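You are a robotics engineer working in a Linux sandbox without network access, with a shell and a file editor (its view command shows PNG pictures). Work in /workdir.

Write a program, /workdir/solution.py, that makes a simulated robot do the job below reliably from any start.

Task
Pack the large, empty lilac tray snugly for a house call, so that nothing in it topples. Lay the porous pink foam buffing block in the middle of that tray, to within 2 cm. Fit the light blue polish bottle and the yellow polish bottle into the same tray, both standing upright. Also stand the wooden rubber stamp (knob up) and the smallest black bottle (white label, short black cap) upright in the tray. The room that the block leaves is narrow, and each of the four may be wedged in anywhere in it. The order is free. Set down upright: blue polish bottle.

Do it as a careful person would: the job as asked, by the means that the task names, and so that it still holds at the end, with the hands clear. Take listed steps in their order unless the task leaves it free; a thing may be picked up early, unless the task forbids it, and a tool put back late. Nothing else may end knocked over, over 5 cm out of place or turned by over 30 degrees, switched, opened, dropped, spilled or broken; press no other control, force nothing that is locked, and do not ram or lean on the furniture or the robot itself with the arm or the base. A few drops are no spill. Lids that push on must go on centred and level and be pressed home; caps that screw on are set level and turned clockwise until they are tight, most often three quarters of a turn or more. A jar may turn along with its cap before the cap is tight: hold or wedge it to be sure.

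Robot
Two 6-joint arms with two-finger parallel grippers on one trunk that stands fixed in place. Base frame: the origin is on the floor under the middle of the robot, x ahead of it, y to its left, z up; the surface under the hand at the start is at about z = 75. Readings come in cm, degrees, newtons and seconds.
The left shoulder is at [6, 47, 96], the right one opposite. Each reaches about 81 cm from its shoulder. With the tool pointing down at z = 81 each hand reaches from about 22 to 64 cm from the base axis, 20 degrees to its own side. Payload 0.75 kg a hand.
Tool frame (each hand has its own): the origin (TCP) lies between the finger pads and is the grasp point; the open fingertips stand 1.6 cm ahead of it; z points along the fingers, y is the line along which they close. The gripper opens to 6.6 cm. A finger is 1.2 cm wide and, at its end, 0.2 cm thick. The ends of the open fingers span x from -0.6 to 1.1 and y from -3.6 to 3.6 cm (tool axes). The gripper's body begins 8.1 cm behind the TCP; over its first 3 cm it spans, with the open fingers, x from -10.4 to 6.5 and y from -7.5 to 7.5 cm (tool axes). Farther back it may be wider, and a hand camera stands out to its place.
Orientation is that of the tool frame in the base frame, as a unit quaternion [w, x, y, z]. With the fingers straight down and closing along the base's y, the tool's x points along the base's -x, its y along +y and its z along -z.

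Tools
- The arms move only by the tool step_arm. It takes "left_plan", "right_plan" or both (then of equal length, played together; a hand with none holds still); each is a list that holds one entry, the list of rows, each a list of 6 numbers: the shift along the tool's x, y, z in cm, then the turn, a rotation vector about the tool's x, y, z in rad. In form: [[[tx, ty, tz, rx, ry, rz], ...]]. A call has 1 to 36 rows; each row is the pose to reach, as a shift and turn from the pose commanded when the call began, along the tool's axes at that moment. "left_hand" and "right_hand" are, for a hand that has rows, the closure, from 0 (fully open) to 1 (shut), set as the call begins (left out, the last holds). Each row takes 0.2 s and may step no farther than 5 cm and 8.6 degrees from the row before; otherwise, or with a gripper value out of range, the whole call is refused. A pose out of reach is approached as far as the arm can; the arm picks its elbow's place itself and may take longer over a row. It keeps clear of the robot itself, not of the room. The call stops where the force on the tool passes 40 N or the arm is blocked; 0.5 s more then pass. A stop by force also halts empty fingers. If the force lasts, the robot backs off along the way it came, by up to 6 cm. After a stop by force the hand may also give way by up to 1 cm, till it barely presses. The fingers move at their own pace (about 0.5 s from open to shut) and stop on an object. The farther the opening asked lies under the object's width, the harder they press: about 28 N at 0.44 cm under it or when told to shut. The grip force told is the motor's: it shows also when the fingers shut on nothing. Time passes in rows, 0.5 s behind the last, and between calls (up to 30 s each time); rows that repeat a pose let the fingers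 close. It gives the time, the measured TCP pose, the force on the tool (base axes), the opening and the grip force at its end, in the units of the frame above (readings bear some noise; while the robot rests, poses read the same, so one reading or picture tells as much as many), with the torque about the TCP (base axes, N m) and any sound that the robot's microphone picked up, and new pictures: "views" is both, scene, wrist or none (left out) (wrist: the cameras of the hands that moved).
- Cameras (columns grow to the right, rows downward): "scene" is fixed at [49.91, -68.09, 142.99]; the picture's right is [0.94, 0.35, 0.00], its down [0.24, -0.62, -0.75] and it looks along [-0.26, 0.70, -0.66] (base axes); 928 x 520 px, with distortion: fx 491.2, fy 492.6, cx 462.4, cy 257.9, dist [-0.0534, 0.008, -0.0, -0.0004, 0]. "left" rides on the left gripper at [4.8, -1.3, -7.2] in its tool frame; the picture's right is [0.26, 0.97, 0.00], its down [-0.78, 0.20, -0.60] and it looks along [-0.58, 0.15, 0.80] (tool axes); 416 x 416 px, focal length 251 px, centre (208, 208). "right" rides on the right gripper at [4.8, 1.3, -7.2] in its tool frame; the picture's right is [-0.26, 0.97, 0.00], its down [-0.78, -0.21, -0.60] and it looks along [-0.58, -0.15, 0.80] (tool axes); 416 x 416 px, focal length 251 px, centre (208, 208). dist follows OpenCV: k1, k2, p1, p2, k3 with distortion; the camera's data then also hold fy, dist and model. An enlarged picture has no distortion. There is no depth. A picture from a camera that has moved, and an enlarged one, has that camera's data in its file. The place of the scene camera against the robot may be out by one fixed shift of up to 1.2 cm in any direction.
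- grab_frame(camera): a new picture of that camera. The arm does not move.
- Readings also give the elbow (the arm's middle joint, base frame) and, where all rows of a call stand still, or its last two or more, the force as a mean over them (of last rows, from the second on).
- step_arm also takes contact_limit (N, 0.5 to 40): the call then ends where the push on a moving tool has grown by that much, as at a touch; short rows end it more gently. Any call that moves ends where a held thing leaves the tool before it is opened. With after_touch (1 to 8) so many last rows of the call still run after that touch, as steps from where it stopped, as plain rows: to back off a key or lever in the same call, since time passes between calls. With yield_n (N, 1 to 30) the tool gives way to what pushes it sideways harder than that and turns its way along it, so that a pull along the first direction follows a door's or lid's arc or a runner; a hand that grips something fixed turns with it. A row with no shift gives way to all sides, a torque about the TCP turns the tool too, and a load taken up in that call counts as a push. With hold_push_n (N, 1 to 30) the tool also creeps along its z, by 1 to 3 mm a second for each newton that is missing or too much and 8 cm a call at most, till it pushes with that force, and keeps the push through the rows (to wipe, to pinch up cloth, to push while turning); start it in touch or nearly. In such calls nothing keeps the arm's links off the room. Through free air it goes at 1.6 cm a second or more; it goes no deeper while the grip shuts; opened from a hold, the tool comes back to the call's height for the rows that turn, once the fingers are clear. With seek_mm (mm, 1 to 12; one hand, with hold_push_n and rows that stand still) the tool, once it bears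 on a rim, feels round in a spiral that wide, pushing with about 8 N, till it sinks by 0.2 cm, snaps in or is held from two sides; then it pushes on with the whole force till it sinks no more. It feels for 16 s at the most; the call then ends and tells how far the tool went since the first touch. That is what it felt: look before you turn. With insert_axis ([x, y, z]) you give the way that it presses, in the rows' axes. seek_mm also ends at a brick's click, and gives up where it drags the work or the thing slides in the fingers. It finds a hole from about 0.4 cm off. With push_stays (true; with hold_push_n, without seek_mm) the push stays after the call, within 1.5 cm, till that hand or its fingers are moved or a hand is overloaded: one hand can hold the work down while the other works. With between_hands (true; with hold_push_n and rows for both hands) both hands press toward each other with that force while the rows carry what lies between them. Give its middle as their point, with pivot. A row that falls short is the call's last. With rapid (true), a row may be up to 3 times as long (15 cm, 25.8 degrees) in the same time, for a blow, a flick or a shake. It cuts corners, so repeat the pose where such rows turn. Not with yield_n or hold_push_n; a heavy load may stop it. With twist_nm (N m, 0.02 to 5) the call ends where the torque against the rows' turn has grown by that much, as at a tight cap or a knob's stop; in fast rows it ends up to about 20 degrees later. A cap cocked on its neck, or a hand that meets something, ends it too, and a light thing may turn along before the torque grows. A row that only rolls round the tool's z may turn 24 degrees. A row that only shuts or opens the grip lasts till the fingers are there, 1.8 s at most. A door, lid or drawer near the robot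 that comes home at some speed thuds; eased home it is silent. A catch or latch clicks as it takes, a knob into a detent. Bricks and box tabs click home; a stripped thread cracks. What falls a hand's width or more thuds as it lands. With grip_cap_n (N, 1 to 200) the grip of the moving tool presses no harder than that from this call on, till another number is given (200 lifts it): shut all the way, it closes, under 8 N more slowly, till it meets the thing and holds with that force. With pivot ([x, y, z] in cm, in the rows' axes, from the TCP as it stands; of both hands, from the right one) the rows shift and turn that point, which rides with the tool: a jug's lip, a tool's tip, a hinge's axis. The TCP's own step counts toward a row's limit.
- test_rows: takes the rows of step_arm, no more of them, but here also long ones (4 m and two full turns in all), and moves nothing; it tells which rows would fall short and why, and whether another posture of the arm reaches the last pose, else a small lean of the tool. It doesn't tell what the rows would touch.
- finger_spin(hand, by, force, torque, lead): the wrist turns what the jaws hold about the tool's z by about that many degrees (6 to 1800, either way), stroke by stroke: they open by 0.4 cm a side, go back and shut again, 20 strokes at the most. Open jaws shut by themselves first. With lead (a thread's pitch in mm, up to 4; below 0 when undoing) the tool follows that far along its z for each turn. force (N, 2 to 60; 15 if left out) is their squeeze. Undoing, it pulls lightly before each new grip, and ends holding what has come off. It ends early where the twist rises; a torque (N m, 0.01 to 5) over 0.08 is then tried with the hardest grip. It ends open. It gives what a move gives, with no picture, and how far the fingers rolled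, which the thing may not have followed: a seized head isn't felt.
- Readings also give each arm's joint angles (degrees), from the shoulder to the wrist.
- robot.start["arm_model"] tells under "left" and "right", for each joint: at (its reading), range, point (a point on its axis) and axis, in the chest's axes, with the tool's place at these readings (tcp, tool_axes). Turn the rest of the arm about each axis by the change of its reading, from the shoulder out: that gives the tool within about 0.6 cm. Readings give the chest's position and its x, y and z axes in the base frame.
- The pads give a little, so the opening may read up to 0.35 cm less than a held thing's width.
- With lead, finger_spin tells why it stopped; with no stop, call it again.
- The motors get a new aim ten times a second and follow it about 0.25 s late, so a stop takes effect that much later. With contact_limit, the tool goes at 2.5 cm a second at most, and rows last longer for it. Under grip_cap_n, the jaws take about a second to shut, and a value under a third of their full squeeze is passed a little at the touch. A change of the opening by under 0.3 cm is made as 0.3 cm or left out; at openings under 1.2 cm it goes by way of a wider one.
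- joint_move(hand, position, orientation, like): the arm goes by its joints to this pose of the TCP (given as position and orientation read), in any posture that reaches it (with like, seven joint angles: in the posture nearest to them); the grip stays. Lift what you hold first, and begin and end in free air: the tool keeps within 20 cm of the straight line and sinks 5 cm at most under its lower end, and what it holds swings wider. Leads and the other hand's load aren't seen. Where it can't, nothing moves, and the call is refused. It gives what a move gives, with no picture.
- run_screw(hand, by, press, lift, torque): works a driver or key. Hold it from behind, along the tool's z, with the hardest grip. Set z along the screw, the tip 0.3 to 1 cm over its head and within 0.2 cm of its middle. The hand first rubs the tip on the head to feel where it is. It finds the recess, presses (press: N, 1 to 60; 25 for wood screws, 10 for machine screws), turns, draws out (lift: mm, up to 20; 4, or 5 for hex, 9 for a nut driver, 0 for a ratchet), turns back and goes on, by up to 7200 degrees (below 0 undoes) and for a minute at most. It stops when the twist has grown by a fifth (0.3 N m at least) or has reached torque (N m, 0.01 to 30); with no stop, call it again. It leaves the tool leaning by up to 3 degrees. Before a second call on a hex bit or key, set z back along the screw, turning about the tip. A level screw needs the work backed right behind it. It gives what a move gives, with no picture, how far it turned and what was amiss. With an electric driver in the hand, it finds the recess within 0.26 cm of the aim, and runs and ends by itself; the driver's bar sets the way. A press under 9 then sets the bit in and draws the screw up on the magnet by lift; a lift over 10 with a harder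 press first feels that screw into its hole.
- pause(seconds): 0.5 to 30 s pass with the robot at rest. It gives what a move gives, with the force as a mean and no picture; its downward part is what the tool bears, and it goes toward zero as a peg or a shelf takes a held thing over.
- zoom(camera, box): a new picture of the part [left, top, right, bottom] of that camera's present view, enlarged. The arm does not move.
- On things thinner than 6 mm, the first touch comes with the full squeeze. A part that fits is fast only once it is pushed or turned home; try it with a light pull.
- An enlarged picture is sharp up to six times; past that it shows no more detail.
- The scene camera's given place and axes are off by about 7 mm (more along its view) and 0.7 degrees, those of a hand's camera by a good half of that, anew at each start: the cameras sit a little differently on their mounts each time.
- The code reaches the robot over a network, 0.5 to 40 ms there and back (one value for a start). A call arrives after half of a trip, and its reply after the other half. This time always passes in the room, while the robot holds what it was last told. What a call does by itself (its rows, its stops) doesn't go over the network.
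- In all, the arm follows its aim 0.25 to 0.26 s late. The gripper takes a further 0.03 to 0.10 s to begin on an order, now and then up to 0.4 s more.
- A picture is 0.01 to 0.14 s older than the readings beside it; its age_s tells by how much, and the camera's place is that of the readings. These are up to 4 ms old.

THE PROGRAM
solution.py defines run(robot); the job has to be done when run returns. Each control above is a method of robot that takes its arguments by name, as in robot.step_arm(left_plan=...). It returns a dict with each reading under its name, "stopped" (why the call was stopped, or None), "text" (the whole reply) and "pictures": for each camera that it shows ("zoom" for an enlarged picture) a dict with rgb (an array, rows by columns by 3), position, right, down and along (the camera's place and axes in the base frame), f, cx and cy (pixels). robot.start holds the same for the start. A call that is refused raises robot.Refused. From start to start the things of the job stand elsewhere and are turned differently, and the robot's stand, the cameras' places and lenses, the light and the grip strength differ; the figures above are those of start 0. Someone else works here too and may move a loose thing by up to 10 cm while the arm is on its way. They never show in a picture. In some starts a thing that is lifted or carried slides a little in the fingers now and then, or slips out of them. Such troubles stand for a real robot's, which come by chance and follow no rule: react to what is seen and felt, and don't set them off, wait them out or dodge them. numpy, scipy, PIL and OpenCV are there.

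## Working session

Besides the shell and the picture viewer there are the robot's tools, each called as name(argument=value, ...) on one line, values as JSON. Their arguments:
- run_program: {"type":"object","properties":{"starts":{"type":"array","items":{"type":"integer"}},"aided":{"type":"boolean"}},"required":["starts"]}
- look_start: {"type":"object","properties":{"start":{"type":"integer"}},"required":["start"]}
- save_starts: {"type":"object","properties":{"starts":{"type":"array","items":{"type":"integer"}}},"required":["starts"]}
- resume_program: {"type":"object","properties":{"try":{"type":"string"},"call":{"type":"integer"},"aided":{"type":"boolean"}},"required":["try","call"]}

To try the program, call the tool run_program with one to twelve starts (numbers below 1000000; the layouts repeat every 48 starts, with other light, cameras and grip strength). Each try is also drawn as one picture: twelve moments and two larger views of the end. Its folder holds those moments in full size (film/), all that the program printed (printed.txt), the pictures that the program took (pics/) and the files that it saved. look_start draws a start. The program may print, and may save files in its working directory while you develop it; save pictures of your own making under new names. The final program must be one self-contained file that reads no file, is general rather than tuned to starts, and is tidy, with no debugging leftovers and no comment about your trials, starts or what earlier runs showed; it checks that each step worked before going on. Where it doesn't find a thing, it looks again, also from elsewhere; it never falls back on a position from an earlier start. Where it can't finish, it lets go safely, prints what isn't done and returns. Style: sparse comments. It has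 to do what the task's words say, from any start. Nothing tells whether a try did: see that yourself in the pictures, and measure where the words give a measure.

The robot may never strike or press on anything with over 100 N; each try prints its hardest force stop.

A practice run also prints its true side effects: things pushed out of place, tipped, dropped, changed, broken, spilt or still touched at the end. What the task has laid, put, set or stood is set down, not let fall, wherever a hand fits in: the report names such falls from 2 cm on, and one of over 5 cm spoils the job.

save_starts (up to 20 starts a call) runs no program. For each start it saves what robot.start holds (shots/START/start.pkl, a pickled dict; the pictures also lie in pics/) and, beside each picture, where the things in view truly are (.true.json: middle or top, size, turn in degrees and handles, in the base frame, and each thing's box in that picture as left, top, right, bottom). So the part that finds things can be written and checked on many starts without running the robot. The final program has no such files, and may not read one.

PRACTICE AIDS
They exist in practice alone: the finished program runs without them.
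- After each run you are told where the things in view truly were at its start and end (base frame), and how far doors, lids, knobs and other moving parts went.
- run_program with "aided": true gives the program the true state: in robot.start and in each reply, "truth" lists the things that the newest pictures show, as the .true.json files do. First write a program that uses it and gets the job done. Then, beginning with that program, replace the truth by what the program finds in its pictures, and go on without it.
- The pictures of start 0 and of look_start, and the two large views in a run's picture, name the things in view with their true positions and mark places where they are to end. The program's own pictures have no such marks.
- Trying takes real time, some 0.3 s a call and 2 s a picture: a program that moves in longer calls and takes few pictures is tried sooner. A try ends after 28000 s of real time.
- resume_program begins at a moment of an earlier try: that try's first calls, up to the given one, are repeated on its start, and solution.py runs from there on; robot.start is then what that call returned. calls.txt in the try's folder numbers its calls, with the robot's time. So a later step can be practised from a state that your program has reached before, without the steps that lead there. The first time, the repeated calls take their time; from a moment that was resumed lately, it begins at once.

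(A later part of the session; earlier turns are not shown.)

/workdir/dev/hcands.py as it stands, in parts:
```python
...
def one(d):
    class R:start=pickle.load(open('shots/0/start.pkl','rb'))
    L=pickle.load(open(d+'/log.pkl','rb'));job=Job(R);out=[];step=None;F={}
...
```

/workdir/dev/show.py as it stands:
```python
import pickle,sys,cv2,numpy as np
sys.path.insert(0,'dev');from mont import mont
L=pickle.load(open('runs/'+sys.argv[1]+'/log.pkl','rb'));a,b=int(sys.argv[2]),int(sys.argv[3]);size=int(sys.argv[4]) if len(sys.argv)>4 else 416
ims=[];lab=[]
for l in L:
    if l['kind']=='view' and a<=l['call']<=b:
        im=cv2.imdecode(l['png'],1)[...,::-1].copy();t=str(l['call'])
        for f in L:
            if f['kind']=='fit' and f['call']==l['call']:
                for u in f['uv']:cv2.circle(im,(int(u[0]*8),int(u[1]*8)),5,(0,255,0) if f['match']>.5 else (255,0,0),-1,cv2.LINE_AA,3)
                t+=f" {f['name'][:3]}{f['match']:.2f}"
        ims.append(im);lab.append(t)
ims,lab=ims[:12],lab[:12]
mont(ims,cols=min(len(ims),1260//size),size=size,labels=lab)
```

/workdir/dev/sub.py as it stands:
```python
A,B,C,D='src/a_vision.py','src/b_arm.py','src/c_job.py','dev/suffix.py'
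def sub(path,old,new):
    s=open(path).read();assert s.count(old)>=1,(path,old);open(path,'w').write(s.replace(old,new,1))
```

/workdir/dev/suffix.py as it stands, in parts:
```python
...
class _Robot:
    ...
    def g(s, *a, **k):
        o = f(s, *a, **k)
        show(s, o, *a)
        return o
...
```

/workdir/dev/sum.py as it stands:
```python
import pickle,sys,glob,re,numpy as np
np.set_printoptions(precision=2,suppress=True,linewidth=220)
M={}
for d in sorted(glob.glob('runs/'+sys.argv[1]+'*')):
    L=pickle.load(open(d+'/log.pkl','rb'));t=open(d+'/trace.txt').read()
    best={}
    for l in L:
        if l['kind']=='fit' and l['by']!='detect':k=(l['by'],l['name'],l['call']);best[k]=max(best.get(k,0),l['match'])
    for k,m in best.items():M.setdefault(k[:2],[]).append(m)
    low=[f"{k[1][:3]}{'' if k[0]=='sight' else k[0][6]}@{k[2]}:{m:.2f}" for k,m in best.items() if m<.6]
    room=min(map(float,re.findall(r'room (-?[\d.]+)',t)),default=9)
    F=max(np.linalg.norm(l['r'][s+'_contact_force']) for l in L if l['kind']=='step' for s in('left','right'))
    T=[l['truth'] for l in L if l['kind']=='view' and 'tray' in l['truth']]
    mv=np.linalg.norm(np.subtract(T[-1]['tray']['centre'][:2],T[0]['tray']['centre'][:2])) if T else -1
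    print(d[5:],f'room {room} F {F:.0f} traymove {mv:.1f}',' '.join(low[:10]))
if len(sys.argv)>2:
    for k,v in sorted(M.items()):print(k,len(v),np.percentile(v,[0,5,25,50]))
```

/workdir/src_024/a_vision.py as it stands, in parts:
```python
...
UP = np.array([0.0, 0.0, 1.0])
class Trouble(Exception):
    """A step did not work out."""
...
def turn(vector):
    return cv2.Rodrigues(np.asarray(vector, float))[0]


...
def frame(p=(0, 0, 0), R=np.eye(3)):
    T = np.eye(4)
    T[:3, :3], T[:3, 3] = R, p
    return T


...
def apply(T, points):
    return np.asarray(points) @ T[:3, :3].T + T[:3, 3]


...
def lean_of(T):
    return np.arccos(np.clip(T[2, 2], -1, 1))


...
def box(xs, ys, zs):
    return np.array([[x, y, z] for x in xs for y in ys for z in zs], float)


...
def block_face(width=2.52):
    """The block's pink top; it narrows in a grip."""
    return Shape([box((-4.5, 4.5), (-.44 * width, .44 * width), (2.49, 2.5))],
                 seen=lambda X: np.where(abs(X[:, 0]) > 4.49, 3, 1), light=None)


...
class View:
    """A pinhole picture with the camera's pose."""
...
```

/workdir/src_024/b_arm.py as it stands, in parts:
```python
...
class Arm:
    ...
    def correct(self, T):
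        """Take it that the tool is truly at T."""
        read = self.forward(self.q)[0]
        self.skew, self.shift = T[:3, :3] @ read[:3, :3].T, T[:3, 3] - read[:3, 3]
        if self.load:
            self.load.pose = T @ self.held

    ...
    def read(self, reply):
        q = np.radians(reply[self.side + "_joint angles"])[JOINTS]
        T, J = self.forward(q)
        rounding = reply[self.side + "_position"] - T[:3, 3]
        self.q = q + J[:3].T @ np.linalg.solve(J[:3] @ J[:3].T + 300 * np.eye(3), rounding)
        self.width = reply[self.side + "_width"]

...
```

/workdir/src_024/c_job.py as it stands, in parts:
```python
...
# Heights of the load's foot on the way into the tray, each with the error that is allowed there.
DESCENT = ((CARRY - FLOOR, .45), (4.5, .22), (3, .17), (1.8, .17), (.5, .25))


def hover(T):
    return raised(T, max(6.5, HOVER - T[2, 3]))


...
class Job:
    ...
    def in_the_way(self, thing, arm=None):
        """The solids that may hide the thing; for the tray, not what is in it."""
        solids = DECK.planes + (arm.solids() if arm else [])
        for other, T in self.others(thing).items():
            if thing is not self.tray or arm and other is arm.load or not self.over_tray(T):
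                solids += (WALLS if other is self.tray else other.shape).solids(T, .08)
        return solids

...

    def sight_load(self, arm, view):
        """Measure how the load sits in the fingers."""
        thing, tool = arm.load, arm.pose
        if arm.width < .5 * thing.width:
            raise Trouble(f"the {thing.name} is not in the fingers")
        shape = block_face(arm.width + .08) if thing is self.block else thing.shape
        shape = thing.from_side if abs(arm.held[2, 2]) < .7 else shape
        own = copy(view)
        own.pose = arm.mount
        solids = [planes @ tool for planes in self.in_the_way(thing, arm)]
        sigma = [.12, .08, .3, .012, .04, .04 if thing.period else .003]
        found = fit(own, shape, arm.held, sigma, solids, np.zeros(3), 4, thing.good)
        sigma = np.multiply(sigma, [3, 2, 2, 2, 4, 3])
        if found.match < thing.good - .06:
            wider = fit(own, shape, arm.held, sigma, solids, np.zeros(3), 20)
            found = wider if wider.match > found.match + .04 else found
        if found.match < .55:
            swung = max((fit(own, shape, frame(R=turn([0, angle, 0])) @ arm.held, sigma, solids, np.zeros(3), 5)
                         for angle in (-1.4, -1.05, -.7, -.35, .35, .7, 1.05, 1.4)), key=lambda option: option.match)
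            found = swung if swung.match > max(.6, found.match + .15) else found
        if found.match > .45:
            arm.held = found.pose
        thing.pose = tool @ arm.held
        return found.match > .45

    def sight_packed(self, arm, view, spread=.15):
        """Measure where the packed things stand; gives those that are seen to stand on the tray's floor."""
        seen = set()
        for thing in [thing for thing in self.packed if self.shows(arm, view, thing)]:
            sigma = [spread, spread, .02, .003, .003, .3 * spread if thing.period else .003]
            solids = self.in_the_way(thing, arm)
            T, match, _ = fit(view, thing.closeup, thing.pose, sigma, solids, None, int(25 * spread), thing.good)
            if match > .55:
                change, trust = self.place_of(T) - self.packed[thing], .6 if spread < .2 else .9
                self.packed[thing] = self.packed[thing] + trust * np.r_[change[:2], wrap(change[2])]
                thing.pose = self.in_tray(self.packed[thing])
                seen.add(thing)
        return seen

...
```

```bash
cd /workdir; export OMP_NUM_THREADS=1; python dev/show.py 024_start140026 100 108 416; python - <<'E'
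import pickle,numpy as np
L=pickle.load(open('runs/024_start140026/log.pkl','rb'))
for l in L:
    if l['kind']=='view' and 98<=l['call']<=136: print(l['call'],l['truth']['blue bottle'])
E
```

```text
98 {'name': 'sky polish bottle', 'centre': [35.0, 23.0, 77.4], 'size': [3.0, 3.0, 4.8], 'yaw': -90.0, 'tilt': 0, 'foot_top_z': [75.0, 79.8]}
100 {'name': 'sky polish bottle', 'centre': [35.0, 23.0, 77.4], 'size': [3.0, 3.0, 4.8], 'yaw': -90.0, 'tilt': 0, 'foot_top_z': [75.0, 79.8]}
102 {'name': 'sky polish bottle', 'centre': [35.0, 23.0, 77.4], 'size': [3.0, 3.0, 4.8], 'yaw': -90.0, 'tilt': 1, 'foot_top_z': [75.0, 79.8]}
104 {'name': 'sky polish bottle', 'centre': [34.9, 22.9, 84.9], 'size': [3.0, 3.0, 4.8], 'yaw': -86.0, 'tilt': 0, 'foot_top_z': [82.5, 87.3]}
106 {'name': 'sky polish bottle', 'centre': [34.5, 11.4, 85.2], 'size': [3.0, 3.0, 4.8], 'yaw': -112.0, 'tilt': 2, 'foot_top_z': [82.7, 87.6]}
108 {'name': 'sky polish bottle', 'centre': [36.2, 12.5, 84.0], 'size': [3.0, 3.0, 4.8], 'yaw': -111.0, 'tilt': 6, 'foot_top_z': [81.4, 86.6]}
111 {'name': 'sky polish bottle', 'centre': [35.5, 11.0, 85.1], 'size': [3.0, 3.0, 4.8], 'yaw': -91.0, 'tilt': 0, 'foot_top_z': [82.7, 87.5]}
112 {'name': 'sky polish bottle', 'centre': [35.5, 11.0, 85.1], 'size': [3.0, 3.0, 4.8], 'yaw': -91.0, 'tilt': 0, 'foot_top_z': [82.7, 87.5]}
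114 {'name': 'sky polish bottle', 'centre': [36.3, 10.6, 83.7], 'size': [3.0, 3.0, 4.8], 'yaw': -112.0, 'tilt': 8, 'foot_top_z': [81.0, 86.3]}
116 {'name': 'sky polish bottle', 'centre': [35.8, 13.1, 82.6], 'size': [3.0, 3.0, 4.8], 'yaw': -112.0, 'tilt': 14, 'foot_top_z': [79.8, 85.4]}
118 {'name': 'sky polish bottle', 'centre': [35.3, 13.7, 81.7], 'size': [3.0, 3.0, 4.8], 'yaw': -112.0, 'tilt': 16, 'foot_top_z': [78.9, 84.6]}
120 {'name': 'sky polish bottle', 'centre': [34.9, 15.2, 78.0], 'size': [3.0, 3.0, 4.8], 'yaw': -123.0, 'tilt': 49, 'foot_top_z': [74.8, 81.1]}
124 {'name': 'sky polish bottle', 'centre': [33.6, 13.0, 86.2], 'size': [3.0, 3.0, 4.8], 'yaw': -99.0, 'tilt': 36, 'foot_top_z': [83.0, 89.4]}
126 {'name': 'sky polish bottle', 'centre': [32.8, 11.5, 86.1], 'size': [3.0, 3.0, 4.8], 'yaw': -26.0, 'tilt': 36, 'foot_top_z': [82.9, 89.3]}
129 {'name': 'sky polish bottle', 'centre': [38.6, 16.5, 86.0], 'size': [3.0, 3.0, 4.8], 'yaw': -168.0, 'tilt': 43, 'foot_top_z': [82.8, 89.1]}
130 {'name': 'sky polish bottle', 'centre': [38.6, 16.5, 85.9], 'size': [3.0, 3.0, 4.8], 'yaw': -168.0, 'tilt': 43, 'foot_top_z': [82.8, 89.1]}
132 {'name': 'sky polish bottle', 'centre': [34.9, 15.3, 83.1], 'size': [3.0, 3.0, 4.8], 'yaw': -145.0, 'tilt': 57, 'foot_top_z': [80.0, 86.2]}
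134 {'name': 'sky polish bottle', 'centre': [35.7, 20.0, 82.1], 'size': [3.0, 3.0, 4.8], 'yaw': -143.0, 'tilt': 52, 'foot_top_z': [79.0, 85.2]}
136 {'name': 'sky polish bottle', 'centre': [35.6, 20.3, 77.5], 'size': [3.0, 3.0, 4.8], 'yaw': -144.0, 'tilt': 53, 'foot_top_z': [74.4, 80.7]}
```

View /tmp/a.png

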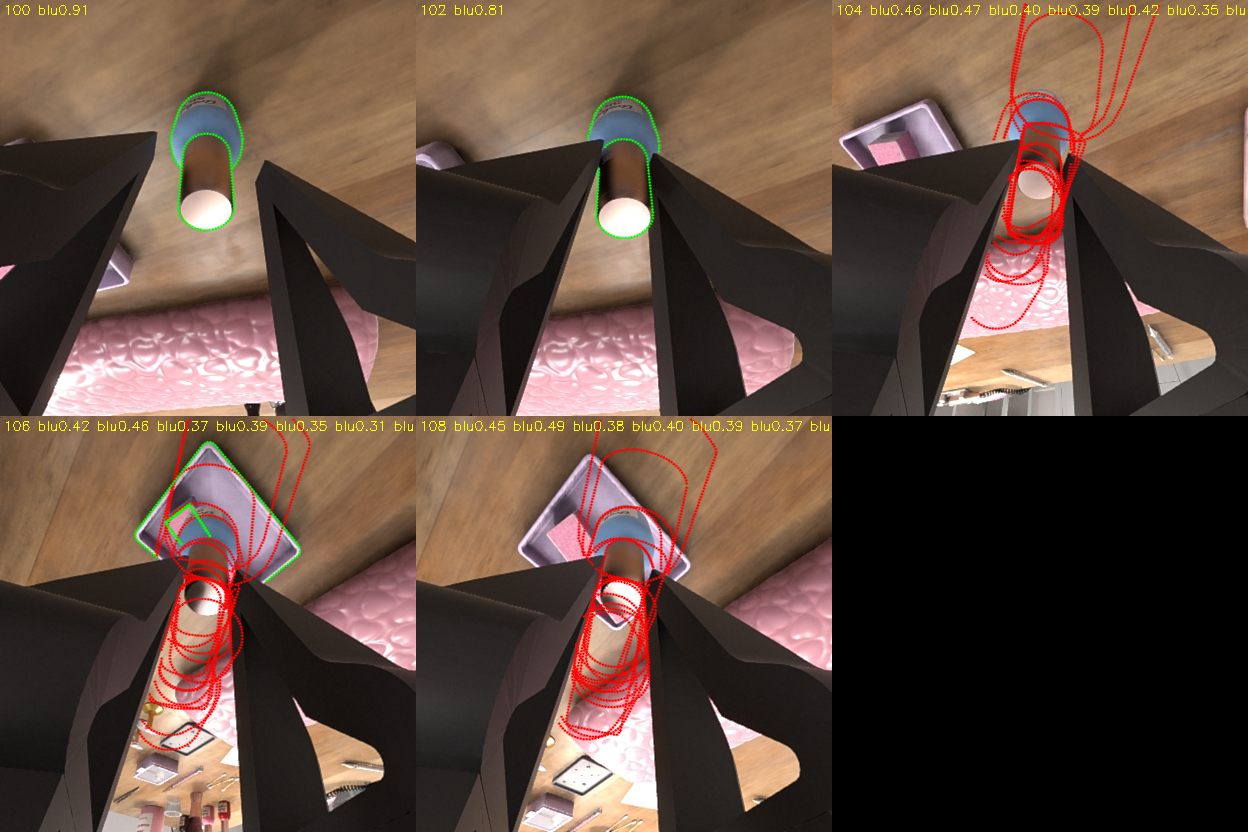

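```bash
cd /workdir; export OMP_NUM_THREADS=1; cat > dev/slides.py <<'E'
import pickle,glob,numpy as np
np.set_printoptions(precision=2,suppress=True,linewidth=220)
H={'blue bottle':2.4,'yellow bottle':2.4,'black bottle':2.4,'stamp':3.3,'buffing block':1.25}
for d in sorted(glob.glob('runs/0[12]*')):
    try:L=pickle.load(open(d+'/log.pkl','rb'))
    except Exception: continue
    V={l['call']:l for l in L if l['kind']=='view'}
    seen=set();prev=None;out=[]
    for l in L:
        if l['kind']=='fit' and l['by']=='sight_load' and l['call'] not in seen and l['call'] in V:
            seen.add(l['call']);v=V[l['call']];t=v['truth'].get(l['name'])
            if not t: continue
            tool=v['pose']@np.linalg.inv(l['pose'])
            rel=t['centre'][2]-tool[2,3]
            m=max(f['match'] for f in L if f['kind']=='fit' and f['call']==l['call'] and f['by']!='detect' and f['name']==l['name'])
            if prev and prev[0]==l['name'] and l['call']-prev[2]<=3 and (rel-prev[1]<-.6 or abs(t['tilt']-prev[3])>8): out.append(f"{l['name'][:3]}@{l['call']}:dz{rel-prev[1]:.1f} tilt{prev[3]}>{t['tilt']} m{m:.2f}")
            prev=(l['name'],rel,l['call'],t['tilt'])
    if out: print(d[5:],'; '.join(out[:5]))
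E
python dev/slides.py
```

```text
Traceback (most recent call last):
  File "/workdir/dev/slides.py", line 7, in <module>
    V={l['call']:l for l in L if l['kind']=='view'}
                                 ~^^^^^^^^
KeyError: 'kind'
```

```bash
cd /workdir; export OMP_NUM_THREADS=1; sed -i "s/    V={l\['call'\]/    if not L or any('kind' not in l for l in L[:5]): continue\n    V={l['call']/" dev/slides.py; python dev/slides.py
```

```text
011_start2 bla@215:dz-0.7 tilt1>0 m0.74
012_start0 sta@156:dz-1.2 tilt1>1 m0.69
012_start1 bla@215:dz-0.7 tilt0>1 m0.78
012_start3 blu@82:dz-2.2 tilt0>1 m0.90
012_start5 yel@139:dz-0.7 tilt4>2 m0.88
013_start13 buf@39:dz0.3 tilt11>0 m0.63
015_start18 buf@59:dz-0.6 tilt1>1 m0.98
015_start19 buf@53:dz-0.7 tilt0>4 m0.95; bla@243:dz-2.5 tilt0>0 m0.63
015_start20 blu@84:dz-2.5 tilt1>1 m0.82
016_start140043 bla@233:dz-3.0 tilt91>7 m0.80
017_start110044 blu@115:dz-3.9 tilt92>4 m0.80; bla@279:dz0.0 tilt15>5 m0.74
017_start120029 blu@76:dz-0.1 tilt13>1 m0.85; yel@162:dz-0.8 tilt2>2 m0.77; bla@254:dz-0.7 tilt1>1 m0.76
018_start11 bla@169:dz-1.3 tilt2>3 m0.74; bla@199:dz-0.2 tilt21>2 m0.78
018_start26 blu@66:dz-0.9 tilt1>1 m0.86
018_start28 buf@32:dz-0.8 tilt1>3 m0.98; sta@160:dz-1.1 tilt3>2 m0.73
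018_start31 blu@64:dz-1.2 tilt0>0 m0.84
019_start140030 sta@182:dz-0.8 tilt0>4 m0.75; bla@250:dz-2.1 tilt90>4 m0.83
019_start230023 sta@163:dz1.6 tilt2>12 m0.83; sta@165:dz-2.1 tilt12>5 m0.84
019_start300005 bla@195:dz-0.9 tilt2>3 m0.82
022_start76 buf@53:dz-0.8 tilt1>1 m0.97
023_start83537 yel@112:dz-1.5 tilt1>1 m0.90
023_start86765 bla@181:dz-2.3 tilt2>1 m0.48; bla@183:dz-0.0 tilt1>10 m0.58; bla@185:dz-0.0 tilt10>0 m0.74
024_start130009 sta@175:dz-1.1 tilt90>7 m0.68
024_start140026 blu@104:dz-1.9 tilt1>0 m0.47; blu@120:dz1.5 tilt16>49 m0.74; blu@132:dz0.8 tilt43>57 m0.70; blu@138:dz0.7 tilt53>64 m0.71; blu@142:dz0.7 tilt69>80 m0.75
024_start430039 bla@246:dz-0.2 tilt12>1 m0.77
024_start440021 yel@94:dz-2.1 tilt3>2 m0.43
```

```bash
cd /workdir; export OMP_NUM_THREADS=1; python dev/sum.py '02[0-3]' 1 | cut -c1-200; cat dev/replay.py
```

```text
022_start102 room 0.31 F 28 traymove 0.0 
022_start106 room 0.3 F 25 traymove 0.3 bufp@114:0.59
022_start121 room 0.33 F 21 traymove 0.1 bufp@192:0.51
022_start200028 room 0.3 F 26 traymove 0.1 
022_start60 room 0.28 F 33 traymove 0.1 buf@23:0.16
022_start65 room 0.32 F 23 traymove 0.1 
022_start73 room 0.31 F 21 traymove 0.1 
022_start76 room 0.31 F 36 traymove 0.2 buf@29:0.24 whol@168:0.52 whol@170:0.44 whol@172:0.44
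023_start11916 room 0.29 F 26 traymove 0.2 
023_start18119 room 0.3 F 24 traymove 0.1 
023_start22011 room 0.27 F 22 traymove 0.1 
023_start26217 room 0.3 F 29 traymove 0.0 stal@171:0.59
023_start32883 room 0.34 F 24 traymove 0.1 
023_start34850 room 0.31 F 26 traymove 0.2 blup@180:0.46
023_start36011 room 0.32 F 21 traymove 0.1 blup@106:0.60
023_start6408 room 0.31 F 25 traymove 0.2 bufp@61:0.58 whol@174:0.58 whol@176:0.58
023_start65238 room 0.3 F 28 traymove 0.1 
023_start83537 room 0.31 F 24 traymove 0.1 bufp@95:0.58
023_start84439 room 0.28 F 27 traymove 0.1 stal@136:0.59 stal@138:0.60 stal@140:0.55 whol@140:0.53 blup@140:0.41 stal@142:0.57 whol@142:0.48 blup@142:0.41 whol@144:0.41 blup@144:0.46
023_start86765 room 0.32 F 26 traymove 0.1 buf@25:0.00 bufp@78:0.59 blal@181:0.48 blal@183:0.58
('calibrate', 'fingers') 80 [0.95 0.96 0.97 0.97]
('fit_filled', 'whole') 803 [0.41 0.72 0.78 0.82]
('sight', 'black bottle') 108 [0.77 0.82 0.86 0.87]
('sight', 'blue bottle') 75 [0.76 0.82 0.86 0.88]
('sight', 'buffing block') 94 [0.   0.7  0.94 0.97]
('sight', 'stamp') 101 [0.63 0.7  0.74 0.78]
('sight', 'tray') 983 [0.75 0.92 0.97 0.98]
('sight', 'yellow bottle') 109 [0.82 0.85 0.89 0.92]
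('sight_load', 'black bottle') 190 [0.48 0.72 0.76 0.79]
('sight_load', 'blue bottle') 220 [0.72 0.75 0.8  0.82]
('sight_load', 'buffing block') 207 [0.8  0.84 0.95 0.97]
('sight_load', 'stamp') 243 [0.55 0.63 0.68 0.74]
('sight_load', 'yellow bottle') 231 [0.75 0.78 0.82 0.86]
('sight_packed', 'black bottle') 36 [0.67 0.68 0.77 0.81]
('sight_packed', 'blue bottle') 267 [0.41 0.7  0.79 0.83]
('sight_packed', 'buffing block') 510 [0.51 0.69 0.83 0.89]
('sight_packed', 'stamp') 126 [0.6  0.66 0.71 0.76]
('sight_packed', 'yellow bottle') 144 [0.73 0.76 0.83 0.87]
"""replay set_in_tray views with the present estimator: replay.py batches [worst] ; env PATCH = python text"""
import pickle,sys,glob,re,os,cv2,numpy as np
from multiprocessing import Pool
src=''.join(open(f'src/{n}.py').read() for n in('a_vision','b_arm','c_job'))
for a,b in eval(os.environ.get('SUB','[]')):
    assert a in src,a;src=src.replace(a,b)
exec(src);cv2.setNumThreads(1)
np.set_printoptions(precision=2,suppress=True,linewidth=220)
H={'buf':1.25,'blu':2.4,'yel':2.4,'sta':3.3,'bla':2.45}
GROW=float(os.environ.get("GROW",.02));SHOW=eval(os.environ.get('SHOW','()'));IM=[]
def one(d):
    n=int(d.split('start')[1])%48
    class R:start=pickle.load(open(f'shots/{n if n<32 else 0}/start.pkl','rb'))
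    L=pickle.load(open(d+'/log.pkl','rb'));F={};V={};S={}
    for l in L:
        if l['kind']=='fit':F.setdefault(l['call'],[]).append(l)
        if l['kind']=='view':V[l['call']]=l
        if l['kind']=='step':S[l['call']]=l['r']
    packed={};out=[];job=Job(R);TH={t.name:t for t in job.items}
    for line in open(d+'/trace.txt'):
        if ' DONE ' in line:packed={}
        m=re.search(r'packed (\w+ ?\w*) \[(.*?)\]',line)
        if m and 'slot' in line:packed[m[1].strip()]=np.array(m[2].split(),float)
        m=re.match(r'\[ *(\d+).*PLAN (.*) (left|right) at.*None spot None',line)
        if not m:continue
        c,thing,arm=int(m[1]),TH[m[2]],job.arms[m[3]=='right'];first=True
        for c in [k for k in sorted(V) if k>c]:
            fl=[f for f in F.get(c,[]) if f['by']=='sight_load'];ft=[f for f in F.get(c,[]) if f['by']=='sight' and f['name']=='tray']
            if not fl or first and not ft:break
            l=V[c];q0=arm.q;arm.read(S[max(k for k in S if k<c)])
            if first:
                for t in job.items:t.pose=None
                job.packed={TH[k]:v.copy() for k,v in packed.items() if TH[k] is not thing}
                arm.mount,arm.held,arm.load,arm.doubt=fl[0]['pose'],fl[0]['guess'],thing,ft[0]['sigma'][3]
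                arm.correct(l['pose']@inv(arm.mount));job.set_pose(job.tray,ft[0]['guess'])
            else:arm.doubt=min(DOUBT,arm.doubt+.04*abs(arm.q-q0).max()**2)
            thing.pose=arm.pose@arm.held
            view=View(dict(rgb=cv2.imdecode(l['png'],1)[...,::-1].copy(),f=l['f'],cx=l['centre'][0]+.5,cy=l['centre'][1]+.5),arm.pose@arm.mount)
            tt,tl=l['truth'].get('tray'),l['truth'].get(thing.name);h=H[thing.name[:3]];z=tl['centre'][2]-h-TABLE
            job.sight_load(arm,view);ok=True
            if first:ok=job.seek(arm,view,job.tray)
            elif job.shows(arm,view,job.tray):ok=job.sight(arm,view,job.tray,.25)
            if z>2.3:job.sight_packed(arm,view)
            first=False;rel=inv(job.tray.pose)@thing.pose
            Tt=flat(*tt['centre'][:2],TABLE,np.radians(tt['yaw']))
            if abs(wrap(yaw_of(Tt)-yaw_of(job.tray.pose)))>2:Tt=Tt@flat(0,0,0,np.pi)
            e=apply(rel,UP*h)-apply(inv(Tt),tl['centre'])
            if SHOW and SHOW[0]<=c<=SHOW[1]:
                im=view.rgb.copy()
                for t in(job.tray,thing,*job.packed):
                    for u in view.pixels(apply(t.pose,outline(view,t.closeup,t.pose,job.in_the_way(t,arm))[0])):cv2.circle(im,(int(u[0]*8),int(u[1]*8)),4,(0,255,0),-1,cv2.LINE_AA,3)
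                IM.append(im);print(c,'z',round(z,1),'e',e,'lean',np.degrees(lean_of(rel)).round(1),tl['tilt'],'skew',np.degrees(turn_of(arm.skew)),'held',arm.held[:3,2],round(arm.doubt,3))
            if tt['tilt']>0 or z<1.3:break
            pe=[norm(job.packed[t][:2]-apply(inv(Tt),l['truth'][t.name]['centre'])[:2]) for t in job.packed]
            if z<3.9 or not ok:out.append((d[5:],c,thing.name[:3],ok,norm(e[:2]),abs(e[2]),abs(np.degrees(lean_of(rel))-tl['tilt']),max(pe,default=0),(inv(job.tray.pose)@view.pose)[:3,3]-apply(rel,UP*h),e))
        arm.load=None
    return out
if __name__=='__main__':
    ds=sorted(sum([glob.glob('runs/'+a+'*') for a in sys.argv[1].split(',')],[]))
    if SHOW:
        one(ds[0]);sys.path.insert(0,'dev');from mont import mont;mont(IM[:6],cols=3,size=416,labels=['']*6);sys.exit()
    R=sum(Pool(2).map(one,ds,1),[]);X=np.array([r[4:8] for r in R])
    print(len(R),'unseen',sum(not r[3] for r in R),'xy z lean packed: rms',np.sqrt((X**2).mean(0)),'p90',np.percentile(X,90,axis=0),'max',X.max(0))
    for n in H:
        v=np.array([r[8]@r[9]/norm(r[8]) for r in R if r[2]==n]);print(n,'too near: median %.2f sd %.2f'%(np.median(v),v.std()),end='; ')
    print();seen=set()
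    for r in sorted(R,key=lambda r:-max(r[4],r[5]*.7,r[6]/10,9*(not r[3]))):
        if (r[0],r[2]) not in seen and len(seen)<int(sys.argv[2]):seen.add((r[0],r[2]));print('  ',*r[:4],np.array(r[4:8]))
```

```bash
cd /workdir; export OMP_NUM_THREADS=1; cat > /tmp/e.py <<'E'
exec(open('dev/sub.py').read())
s=open(C).read()
a=s.index('    def sight_load(');b=s.index('    def sight_packed(')
new='''    def sight_load(self, arm, view):
        """Measure how the load sits in the fingers; if not as before, try it slid down, and then swung."""
        thing, tool = arm.load, arm.pose
        if arm.width < .5 * thing.width:
            raise Trouble(f"the {thing.name} is not in the fingers")
        shape = block_face(arm.width + .08) if thing is self.block else thing.shape
        shape = thing.from_side if abs(arm.held[2, 2]) < .7 else shape
        own = copy(view)
        own.pose = arm.mount
        solids = [planes @ tool for planes in self.in_the_way(thing, arm)]
        sigma = np.array([.12, .08, .3, .012, .04, .04 if thing.period else .003])

        def slipped(drop, swing, tries):
            guess = frame(R=turn([0, swing, 0])) @ frame(-drop * tool[2, :3]) @ arm.held
            return fit(own, shape, guess, sigma * [3, 2, 2, 2, 4, 3], solids, np.zeros(3), tries)

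        found = fit(own, shape, arm.held, sigma, solids, np.zeros(3), 4, thing.good)
        for short, margin, slips in SLIPS:
            if found.match < thing.good - short:
                other = max((slipped(*slip) for slip in slips), key=lambda option: option.match)
                found = other if other.match > found.match + margin else found
        seen = found.match > thing.good - .2
        if seen:
            arm.held = found.pose
        thing.pose = tool @ arm.held
        return seen

'''
open(C,'w').write(s[:a]+new+s[b:])
sub(C,'''DESCENT = (''','''DESCENT = (''')
sub(C,'''

def hover(T):''','''# By how much a fit may fall short, by how much another has to be better, and the drops, swings and tries for that.
SLIPS = ((.06, .04, [(0, 0, 20)]), (.06, .06, box((.8, 1.5, 2.2, 2.8), (0,), (6,))),
         (.17, .12, box((0, 1.6), (-1.4, -1.05, -.7, -.35, .35, .7, 1.05, 1.4), (5,))))


def hover(T):''')
sub(C,"np.zeros(3), tries)\n\n        found = fit(own","np.zeros(3), int(tries))\n\n        found = fit(own")
E
python /tmp/e.py; cat > dev/loadtest.py <<'E'
"""replay sight_load views: loadtest.py batches [maxmatch]"""
import pickle,sys,glob,os,cv2,time,numpy as np
from multiprocessing import Pool
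src=''.join(open(f'src/{n}.py').read() for n in('a_vision','b_arm','c_job'))
for a,b in eval(os.environ.get('SUB','[]')):
    assert a in src,a;src=src.replace(a,b)
exec(src);cv2.setNumThreads(1)
np.set_printoptions(precision=2,suppress=True,linewidth=220)
H={'buf':1.25,'blu':2.4,'yel':2.4,'sta':3.3,'bla':2.45}
_f=fit;LAST=[]
def fit(*a,**k):
    o=_f(*a,**k);LAST.append(o);return o
def one(d):
    class R:start=pickle.load(open('shots/0/start.pkl','rb'))
    L=pickle.load(open(d+'/log.pkl','rb'));F={};V={};S={};out=[]
    for l in L:
        if l['kind']=='fit' and l['by'] in('sight_load','slipped'):F.setdefault(l['call'],[]).append(l)
        if l['kind']=='view':V[l['call']]=l
        if l['kind']=='step':S[l['call']]=l['r']
    job=Job(R);TH={t.name:t for t in job.items};n=0
    for c,fl in F.items():
        f=fl[0];th=TH[f['name']];l=V[c]
        if f['match']>th.good-.06 or th.name not in l['truth']:continue
        n+=1
        if n>8:break
        tool=l['pose']@inv(f['pose']);r=S[max(k for k in S if k<c)]
        arm=min(job.arms,key=lambda a:norm(np.array(r[a.side+'_position'])-tool[:3,3]));arm.read(r)
        arm.mount,arm.held,arm.load=f['pose'],f['guess'],th;arm.correct(tool)
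        job.in_the_way=lambda *a:[s.astype(float)@inv(tool) for s in f['solids']]
        view=View(dict(rgb=cv2.imdecode(l['png'],1)[...,::-1].copy(),f=l['f'],cx=l['centre'][0]+.5,cy=l['centre'][1]+.5),l['pose']);t=time.process_time();LAST.clear()
        try:ok=job.sight_load(arm,view)
        except Trouble:continue
        m=next((o.match for o in LAST if o.pose is arm.held),max(o.match for o in LAST));T=l['truth'][th.name]
        old=max(fl,key=lambda g:g['match'])
        out.append((d[5:],c,th.name[:3],ok,round(f['match'],2),round(old['match'],2),round(m,2),(arm.held-f['guess'])[:3,3],apply(th.pose,UP*H[th.name[:3]])-T['centre'],round(np.degrees(lean_of(th.pose))),T['tilt'],round(time.process_time()-t,1)))
    return out
if __name__=='__main__':
    ds=sorted(sum([glob.glob('runs/'+a+'*') for a in sys.argv[1].split(',')],[]))
    R=sum(Pool(2).map(one,ds,1),[]);print(len(R))
    for r in R:
        if not r[3] or norm(r[7])>.7 or abs(r[8][2])>.6 or abs(r[9]-r[10])>7:print(*r)
E
python dev/loadtest.py 012_start3,015_start19,015_start20,018_start24,019,02[0-4]
```

```text
102
012_start3 82 blu True 0.42 0.9 0.9 [ 0.27 -0.06  2.29] [ 0.14 -0.13 -0.11] 2 1 1.0
015_start19 243 bla True 0.4 0.63 0.88 [0.03 0.   2.51] [ 0.16  0.19 -0.06] 0 0 1.1
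015_start20 84 blu True 0.47 0.82 0.88 [-0.2  -0.27  2.55] [ 0.02 -0.01 -0.07] 1 1 1.1
018_start24 186 bla True 0.25 0.33 0.69 [-2.04 -0.06  3.25] [-0.92 -0.11  0.63] 42 43 5.7
018_start24 188 bla True 0.18 0.41 0.79 [-2.05 -0.06  3.26] [-0.9  -0.15  0.56] 43 43 5.7
018_start24 190 bla True 0.17 0.4 0.79 [-2.07 -0.06  3.26] [-0.92 -0.07  0.63] 44 45 6.2
018_start24 240 bla True 0.63 0.81 0.81 [ 0.14  0.09 -0.04] [ 0.43 -0.42  0.66] 92 91 1.3
022_start200028 204 bla True 0.69 0.81 0.8 [-0.   -0.01 -0.17] [-0.18 -0.07  0.62] 2 2 0.9
023_start22011 127 sta True 0.57 0.62 0.62 [-0.88 -0.13 -0.07] [0.5  0.23 0.04] 8 1 2.0
023_start36011 129 sta True 0.62 0.69 0.68 [-0.71 -0.02 -0.05] [ 0.56 -0.65  0.06] 7 2 1.1
023_start86765 181 bla True 0.42 0.48 0.9 [ 0.67 -0.13  2.11] [-0.13  0.08  0.04] 1 1 1.3
023_start86765 183 bla True 0.5 0.58 0.71 [0.55 0.25 2.23] [ 0.82 -0.05 -0.07] 2 10 1.7
024_start140026 104 blu True 0.46 0.47 0.83 [-0.1   0.07  2.16] [ 0.37  0.07 -0.19] 0 0 1.7
024_start140026 106 blu True 0.42 0.46 0.88 [-0.06  0.04  2.17] [ 0.41  0.01 -0.21] 1 2 1.3
024_start140026 108 blu True 0.45 0.49 0.83 [ 0.78 -0.04  3.06] [ 0.47 -0.01 -0.05] 6 6 1.9
024_start140026 112 blu True 0.46 0.52 0.87 [ 0.81 -0.06  3.03] [ 0.37  0.05 -0.04] 1 0 1.7
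024_start140026 114 blu True 0.48 0.52 0.88 [0.59 0.05 3.81] [ 0.34  0.04 -0.01] 8 8 1.8
024_start140026 116 blu False 0.51 0.57 0.57 [0. 0. 0.] [ 1.34 -1.43  4.38] 0 14 5.1
024_start140026 118 blu True 0.58 0.72 0.7 [ 0.18 -0.07 -0.93] [ 1.7  -1.9   6.13] 1 16 2.0
024_start140026 130 blu True 0.68 0.68 0.68 [ 0.04 -0.    0.  ] [-0.78 -2.96  5.19] 15 43 2.2
024_start440021 94 yel True 0.23 0.43 0.79 [1.   0.38 1.71] [ 0.27 -0.09  0.05] 3 2 2.1
024_start440021 97 yel True 0.24 0.91 0.91 [1.18 0.44 1.68] [ 0.32 -0.17  0.17] 4 4 1.5
024_start440021 191 bla True 0.66 0.79 0.79 [-0.65  0.16 -0.38] [ 0.51 -0.27  0.18] 7 2 0.8
```

```bash
cd /workdir; grep -n -B12 -A6 -m2 "TROUBLE" runs/024_start120020/trace.txt | cut -c1-190; echo; grep -E "TROUBLE|PLAN|DONE" runs/024_start11916/trace.txt | cut -c1-260 | tail -32
```

```text
124-[ 80   147s]   move l [ 28.    39.96 104.01] miss [-0.17 -0.01  0.15] w 6.58
125-[ 81   150s]   move r [ 37.46 -20.9   87.5 ] miss [-0.   -0.13 -0.62] w 6.58
126-[ 82   150s]    fit sight yellow bottle m=0.95 n=93 d [-0.3   0.03 -0.12] rot [-1.8  0.6  0. ]
127-[ 84   154s]   move r [ 40.12 -17.75  87.5 ] miss [ 0.04 -0.03 -0.15] w 3.89
128-[ 85   156s]   move r [ 40.12 -17.75  84.8 ] miss [ 0.03  0.07 -0.23] w 3.89
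129-[ 86   156s]    fit sight yellow bottle m=0.95 n=122 d [ 0.13 -0.07  0.04] rot [ 0.3 -0.2  0. ]
130-[ 87   158s]   move r [ 40.21 -17.88  80.94] miss [-0.08 -0.13 -0.19] w 3.89
131-[ 88   158s]    fit sight yellow bottle m=0.94 n=160 d [-0.05  0.02 -0.02] rot [0.1 0.2 0. ]
132-[ 90   160s]    fit sight_load yellow bottle m=0.92 n=142 d [-0.02  0.03 -0.19] rot [-0.5  0.2  0. ]
133-[ 91   163s]   move r [ 40.06 -18.    84.5 ] miss [ 0.13 -0.04  0.4 ] w 1.8
134-[ 92   166s]   move r [ 36.96 -20.99  77.1 ] miss [ 0.16 -0.01 -0.33] w 1.8
135-[ 94   170s]   move r [ 37.08 -21.04  79.7 ] miss [ 0.11  0.14 -0.09] w 4.49
136:[ 95   174s] TROUBLE injected {'buf': ([26.9, 4.8, 76.6], 0), 'bla': ([32.0, 27.0, 77.4], 0), 'sta': ([38.9, -30.4, 78.3], 0), 'blu': ([24.6, 7.0, 77.8], 0), 'yel': ([41.1, -20.0, 76.4],
137:[ 96   175s] TROUBLE the right arm cannot reach [ 40. -18.  90.] {'buf': ([26.9, 4.8, 76.6], 0), 'bla': ([32.0, 27.0, 77.4], 0), 'sta': ([38.9, -30.4, 78.3], 0), 'blu': ([24.6, 7.0, 77.8
138-[ 97   176s] TROUBLE the right arm cannot reach [ 40. -18.  90.] {'buf': ([26.9, 4.8, 76.6], 0), 'bla': ([32.0, 27.0, 77.4], 0), 'sta': ([38.9, -30.4, 78.3], 0), 'blu': ([24.6, 7.0, 77.8
139-[ 98   177s] TROUBLE the right arm cannot reach [ 40. -18.  90.] {'buf': ([26.9, 4.8, 76.6], 0), 'bla': ([32.0, 27.0, 77.4], 0), 'sta': ([38.9, -30.4, 78.3], 0), 'blu': ([24.6, 7.0, 77.8
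140-[ 99   178s] TROUBLE the right arm cannot reach [ 40. -18.  90.] {'buf': ([26.9, 4.8, 76.6], 0), 'bla': ([32.0, 27.0, 77.4], 0), 'sta': ([38.9, -30.4, 78.3], 0), 'blu': ([24.6, 7.0, 77.8
141-[100   180s] TROUBLE the right arm cannot reach [ 40. -18.  90.] {'buf': ([26.9, 4.8, 76.6], 0), 'bla': ([32.0, 27.0, 77.4], 0), 'sta': ([38.9, -30.4, 78.3], 0), 'blu': ([24.6, 7.0, 77.8
142-[101   181s] TROUBLE the right arm cannot reach [ 40. -18.  90.] {'buf': ([26.9, 4.8, 76.6], 0), 'bla': ([32.0, 27.0, 77.4], 0), 'sta': ([38.9, -30.4, 78.3], 0), 'blu': ([24.6, 7.0, 77.8
143-[102   182s] TROUBLE the right arm cannot reach [ 40. -18.  90.] {'buf': ([26.9, 4.8, 76.6], 0), 'bla': ([32.0, 27.0, 77.4], 0), 'sta': ([38.9, -30.4, 78.3], 0), 'blu': ([24.6, 7.0, 77.8

[ 13    32s] PLAN buffing block right at [ 26.72 -23.39  75.  ] tilt 0 reach/roll [31.58 -0.86] spot None there [49.02 -1.06]
[ 27    70s] PLAN buffing block right at [ 26.78 -23.28  84.69] tilt 1 reach/roll None spot None there [49.23 -1.05]
[ 52    95s] DONE skew [array([0., 0., 0.]), array([-2. , -1.7,  0. ])] shift [ 0.   -0.35] real 222s
[ 52    95s] PLAN blue bottle left at [35.23 17.61 75.  ] tilt 32 reach/roll [34.57 -0.95] spot None there [51.91  0.09]
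[ 65   118s] PLAN blue bottle left at [34.72 17.7  84.67] tilt 32 reach/roll None spot None there [51.87  0.09]
[ 86   146s] DONE skew [array([-1.7,  3. ,  0. ]), array([-2. , -1.7,  0. ])] shift [ 0.01 -0.35] real 292s
[ 86   146s] PLAN yellow bottle right at [ 35.4  -19.01  75.  ] tilt 0 reach/roll [41.11  0.05] spot None there [47.59 -0.41]
[ 99   167s] PLAN yellow bottle right at [ 35.06 -18.17  84.62] tilt 2 reach/roll None spot None there [47.67 -0.38]
[118   187s] DONE skew [array([-1.7,  3. ,  0. ]), array([-1.6, -1.8,  0. ])] shift [ 0.01 -0.33] real 348s
[118   187s] PLAN stamp right at [ 20.43 -35.08  75.  ] tilt 12 reach/roll [22.17  2.53] spot None there [46.17 -1.92]
[131   212s] PLAN stamp right at [ 20.32 -34.86  84.68] tilt 12 reach/roll None spot None there [44.66  1.44]
[154   237s] DONE skew [array([-1.7,  3. ,  0. ]), array([-1. , -1.9, -0. ])] shift [ 0.01 -0.43] real 410s
[154   237s] PLAN black bottle left at [27.15 26.75 75.  ] tilt 22 reach/roll [26.49 -1.26] spot None there [48.98 -0.24]
[167   264s] TROUBLE the left arm was stopped: stopped in row 8 (left hand): the held thing left the tool; the commanded pose is now the measured one {'buf': ([33.2, -5.9, 76.6], 0), 'bla': ([23.1, 27.8, 75.9], 91), 'sta': ([29.1, -8.9, 78.7], 0), 'blu': ([32.
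[172   276s] PLAN black bottle left at [26.94 26.95 75.  ] tilt 22 reach/roll [26.2  -1.27] spot None there [48.91 -0.24]
[177   300s] PLAN black bottle left at [19.15 28.08 76.06] tilt 56 reach/roll [35.08  0.61] spot [26.5  4.  75. ] there [32.99 -0.68]
[183   322s] TROUBLE the black bottle is no longer under the hand {'buf': ([33.2, -5.9, 76.6], 0), 'bla': ([23.1, 27.8, 75.9], 91), 'sta': ([29.1, -8.9, 78.7], 0), 'blu': ([32.3, -9.4, 77.8], 0), 'yel': ([35.9, -9.1, 77.8], 0), 'tra': ([32.9, -7.0, 75.9], 0)}
[189   335s] PLAN black bottle left at [18.06 28.06 74.58] tilt 56 reach/roll [33.64  0.65] spot [26.5  4.  75. ] there [32.99 -0.68]
[196   361s] TROUBLE the black bottle is no longer under the hand {'buf': ([33.2, -5.9, 76.6], 0), 'bla': ([23.1, 27.8, 75.9], 91), 'sta': ([29.1, -8.9, 78.7], 0), 'blu': ([32.3, -9.4, 77.8], 0), 'yel': ([35.9, -9.1, 77.8], 0), 'tra': ([32.9, -7.0, 75.9], 0)}
[202   373s] PLAN black bottle left at [18.14 28.07 74.79] tilt 56 reach/roll [33.99  0.64] spot [26.5  4.  75. ] there [32.99 -0.68]
[209   396s] TROUBLE the black bottle is no longer under the hand {'buf': ([33.2, -5.9, 76.6], 0), 'bla': ([23.1, 27.8, 75.9], 91), 'sta': ([29.1, -8.9, 78.7], 0), 'blu': ([32.3, -9.4, 77.8], 0), 'yel': ([35.9, -9.1, 77.8], 0), 'tra': ([32.9, -7.0, 75.9], 0)}
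[215   408s] PLAN black bottle left at [18.07 28.1  74.65] tilt 56 reach/roll [33.89  0.64] spot [26.5  4.  75. ] there [32.99 -0.68]
[222   433s] TROUBLE the black bottle is no longer under the hand {'buf': ([33.2, -5.9, 76.6], 0), 'bla': ([23.1, 27.8, 75.9], 91), 'sta': ([29.1, -8.9, 78.7], 0), 'blu': ([32.3, -9.4, 77.8], 0), 'yel': ([35.9, -9.1, 77.8], 0), 'tra': ([32.9, -7.0, 75.9], 0)}
[228   445s] PLAN black bottle left at [18.12 28.07 74.7 ] tilt 56 reach/roll [34.25  0.63] spot [26.5  4.  75. ] there [32.99 -0.68]
[235   474s] TROUBLE the black bottle is no longer under the hand {'buf': ([33.2, -5.9, 76.6], 0), 'bla': ([23.1, 27.8, 75.9], 91), 'sta': ([29.1, -8.9, 78.7], 0), 'blu': ([32.3, -9.4, 77.8], 0), 'yel': ([35.9, -9.1, 77.8], 0), 'tra': ([32.9, -7.0, 75.9], 0)}
[241   486s] PLAN black bottle left at [17.91 28.08 74.56] tilt 56 reach/roll [34.34  0.63] spot [26.5  4.  75. ] there [32.99 -0.68]
[248   515s] TROUBLE the black bottle is no longer under the hand {'buf': ([33.2, -5.9, 76.6], 0), 'bla': ([23.1, 27.8, 75.9], 91), 'sta': ([29.1, -8.9, 78.7], 0), 'blu': ([32.3, -9.4, 77.8], 0), 'yel': ([35.9, -9.1, 77.8], 0), 'tra': ([32.9, -7.0, 75.9], 0)}
```

```bash
cd /workdir; export OMP_NUM_THREADS=1; grep -n "SLIPS" src/c_job.py; awk -F'[][ ]+' '$2>=168 && $2<=196' runs/024_start11916/trace.txt | cut -c1-170; python dev/show.py 024_start11916 172 196 315
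```

```text
62:SLIPS = ((.06, .04, [(0, 0, 20)]), (.06, .06, box((.8, 1.5, 2.2, 2.8), (0,), (6,))),
290:        for short, margin, slips in SLIPS:
[170   273s]   move l [ 28.    39.95 104.  ] miss [0.01 0.25 0.28] w 6.6
[171   276s]   move r [32.04 -8.87 90.5 ] miss [-0.33 -0.07 -1.35] w 6.58
[172   276s]    fit fit_filled whole m=0.87 n=397 d [-0.13  0.06 -0.08] rot [ 0.3 -0.2  0. ]
[172   276s]    fit sight tray m=0.98 d [-0.13  0.06 -0.08] rot [ 0.3 -0.2  0.1] doubt 0.060 0.003
[172   276s]    fit sight_packed buffing block m=0.92 n=119 d [ 0.19 -0.03  0.  ] rot [-0. -0. -0.]
[172   276s]    fit sight_packed blue bottle m=0.91 n=76 d [0.   0.01 0.  ] rot [-0.  0. -0.]
[172   276s]    fit sight_packed yellow bottle m=0.92 n=67 d [ 0.02 -0.01  0.  ] rot [-0.  0. -0.]
[172   276s]    fit sight_packed stamp m=0.76 n=65 d [-0.01 -0.    0.  ] rot [ 0.   0.  -0.6]
[172   276s]    room 0.31
[172   276s] PLAN black bottle left at [26.94 26.95 75.  ] tilt 22 reach/roll [26.2  -1.27] spot None there [48.91 -0.24]
[173   280s]   move r [ 27.98 -39.95 104.  ] miss [ 0.16 -0.09  0.55] w 6.58
[174   287s]   move l [27.98 31.66 87.5 ] miss [-0.11 -0.16 -0.54] w 6.6
[175   287s]    fit sight black bottle m=0.35 n=69 d [-1.88  0.14  0.35] rot [ 1.4  7.3 -0. ]
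[175   287s]    fit sight black bottle m=0.30 n=70 d [-3.06  1.77 -0.52] rot [-0.8  4.7  0. ]
[175   287s]    detect black bottle  0.29 [25.02 31.73 74.15]
[175   287s]    detect black bottle lying 0.58 [25.03 28.63 75.87]
[176   300s]   move l [25.5  28.33 96.  ] miss [0.15 0.26 0.42] w 6.6
[177   300s]    detect black bottle  0.59 [24.28 29.12 75.22]
[177   300s]    detect black bottle lying 0.66 [19.16 28.13 76.09]
[177   300s]    fit sight black bottle m=0.69 n=108 d [-0.01 -0.05 -0.03] rot [0.1 0.6 1.2]
[177   300s]    fit sight black bottle m=0.69 n=108 d [-0.01 -0.05 -0.03] rot [0.1 0.8 1.2]
[177   300s] PLAN black bottle left at [19.15 28.08 76.06] tilt 56 reach/roll [35.08  0.61] spot [26.5  4.  75. ] there [32.99 -0.68]
[178   314s]   move l [29.62 29.03 87.5 ] miss [-0.25 -0.21 -0.34] w 6.6
[179   314s]    fit sight black bottle m=0.64 n=119 d [-1.09 -0.02 -1.48] rot [ 0.3 -1.5  1.4]
[179   314s]    fit sight black bottle m=0.65 n=119 d [-1.07 -0.02 -1.46] rot [ 0.5 -2.   1.4]
[181   320s]   move l [23.91 28.73 87.5 ] miss [0.17 0.07 0.11] w 3.8
[182   322s]   move l [23.91 28.73 78.19] miss [ 0.05 -0.06  0.04] w 3.8
[183   322s]    fit sight black bottle m=0.50 n=195 d [-0.31 -0.36 -0.8 ] rot [ 0.7 -2.9  3.5]
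[183   322s]    fit sight black bottle m=0.54 n=210 d [ 0.26 -0.24  0.18] rot [ 0.2 -8.  -5.6]
[183   322s] TROUBLE the black bottle is no longer under the hand {'buf': ([33.2, -5.9, 76.6], 0), 'bla': ([23.1, 27.8, 75.9], 91), 'sta': ([29.1, -8.9, 78.7], 0), 'blu':
[184   326s]   move l [23.97 28.66 87.5 ] miss [0.08 0.18 0.1 ] w 3.8
[187   331s]   move l [ 28.    39.95 104.  ] miss [-0.11 -0.11  0.03] w 6.6
[188   335s]   move r [31.86 -8.88 90.5 ] miss [-0.67 -0.12 -0.89] w 6.58
[189   335s]    fit fit_filled whole m=0.86 n=384 d [ 0.02 -0.04 -0.02] rot [-0.  -0.   0.1]
[189   335s]    fit sight tray m=0.99 d [ 0.02 -0.04 -0.01] rot [-0.  -0.   0.1] doubt 0.060 0.003
[189   335s]    fit sight_packed buffing block m=0.89 n=118 d [ 0.01 -0.    0.  ] rot [-0. -0.  0.]
[189   335s]    fit sight_packed blue bottle m=0.91 n=75 d [ 0. -0.  0.] rot [0. 0. 0.]
[189   335s]    fit sight_packed yellow bottle m=0.91 n=64 d [-0. -0.  0.] rot [0. 0. 0.]
[189   335s]    fit sight_packed stamp m=0.76 n=64 d [-0. -0.  0.] rot [ 0.  0. -0.]
[189   335s]    room 0.31
[189   335s] PLAN black bottle left at [18.06 28.06 74.58] tilt 56 reach/roll [33.64  0.65] spot [26.5  4.  75. ] there [32.99 -0.68]
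[190   351s]   move r [ 27.98 -39.95 104.  ] miss [ 0.19 -0.14  0.85] w 6.58
[191   354s]   move l [28.97 29.31 87.5 ] miss [-0.15  0.12 -0.52] w 6.6
[192   354s]    fit sight black bottle m=0.62 n=125 d [0.08 0.01 0.21] rot [-0.2  0.8 -0.4]
[192   354s]    fit sight black bottle m=0.61 n=125 d [0.07 0.01 0.2 ] rot [-0.2  1.1 -0.4]
[194   359s]   move l [24.01 28.7  87.5 ] miss [0.09 0.1  0.19] w 3.8
[195   361s]   move l [24.01 28.7  78.38] miss [ 0.04 -0.13 -0.  ] w 3.8
[196   361s]    fit sight black bottle m=0.48 n=196 d [-0.22 -0.39 -0.58] rot [ 0.6 -2.   4.1]
[196   361s]    fit sight black bottle m=0.55 n=233 d [ 0.62 -0.08  1.39] rot [-1.7  8.5  0.2]
[196   361s] TROUBLE the black bottle is no longer under the hand {'buf': ([33.2, -5.9, 76.6], 0), 'bla': ([23.1, 27.8, 75.9], 91), 'sta': ([29.1, -8.9, 78.7], 0), 'blu':
```

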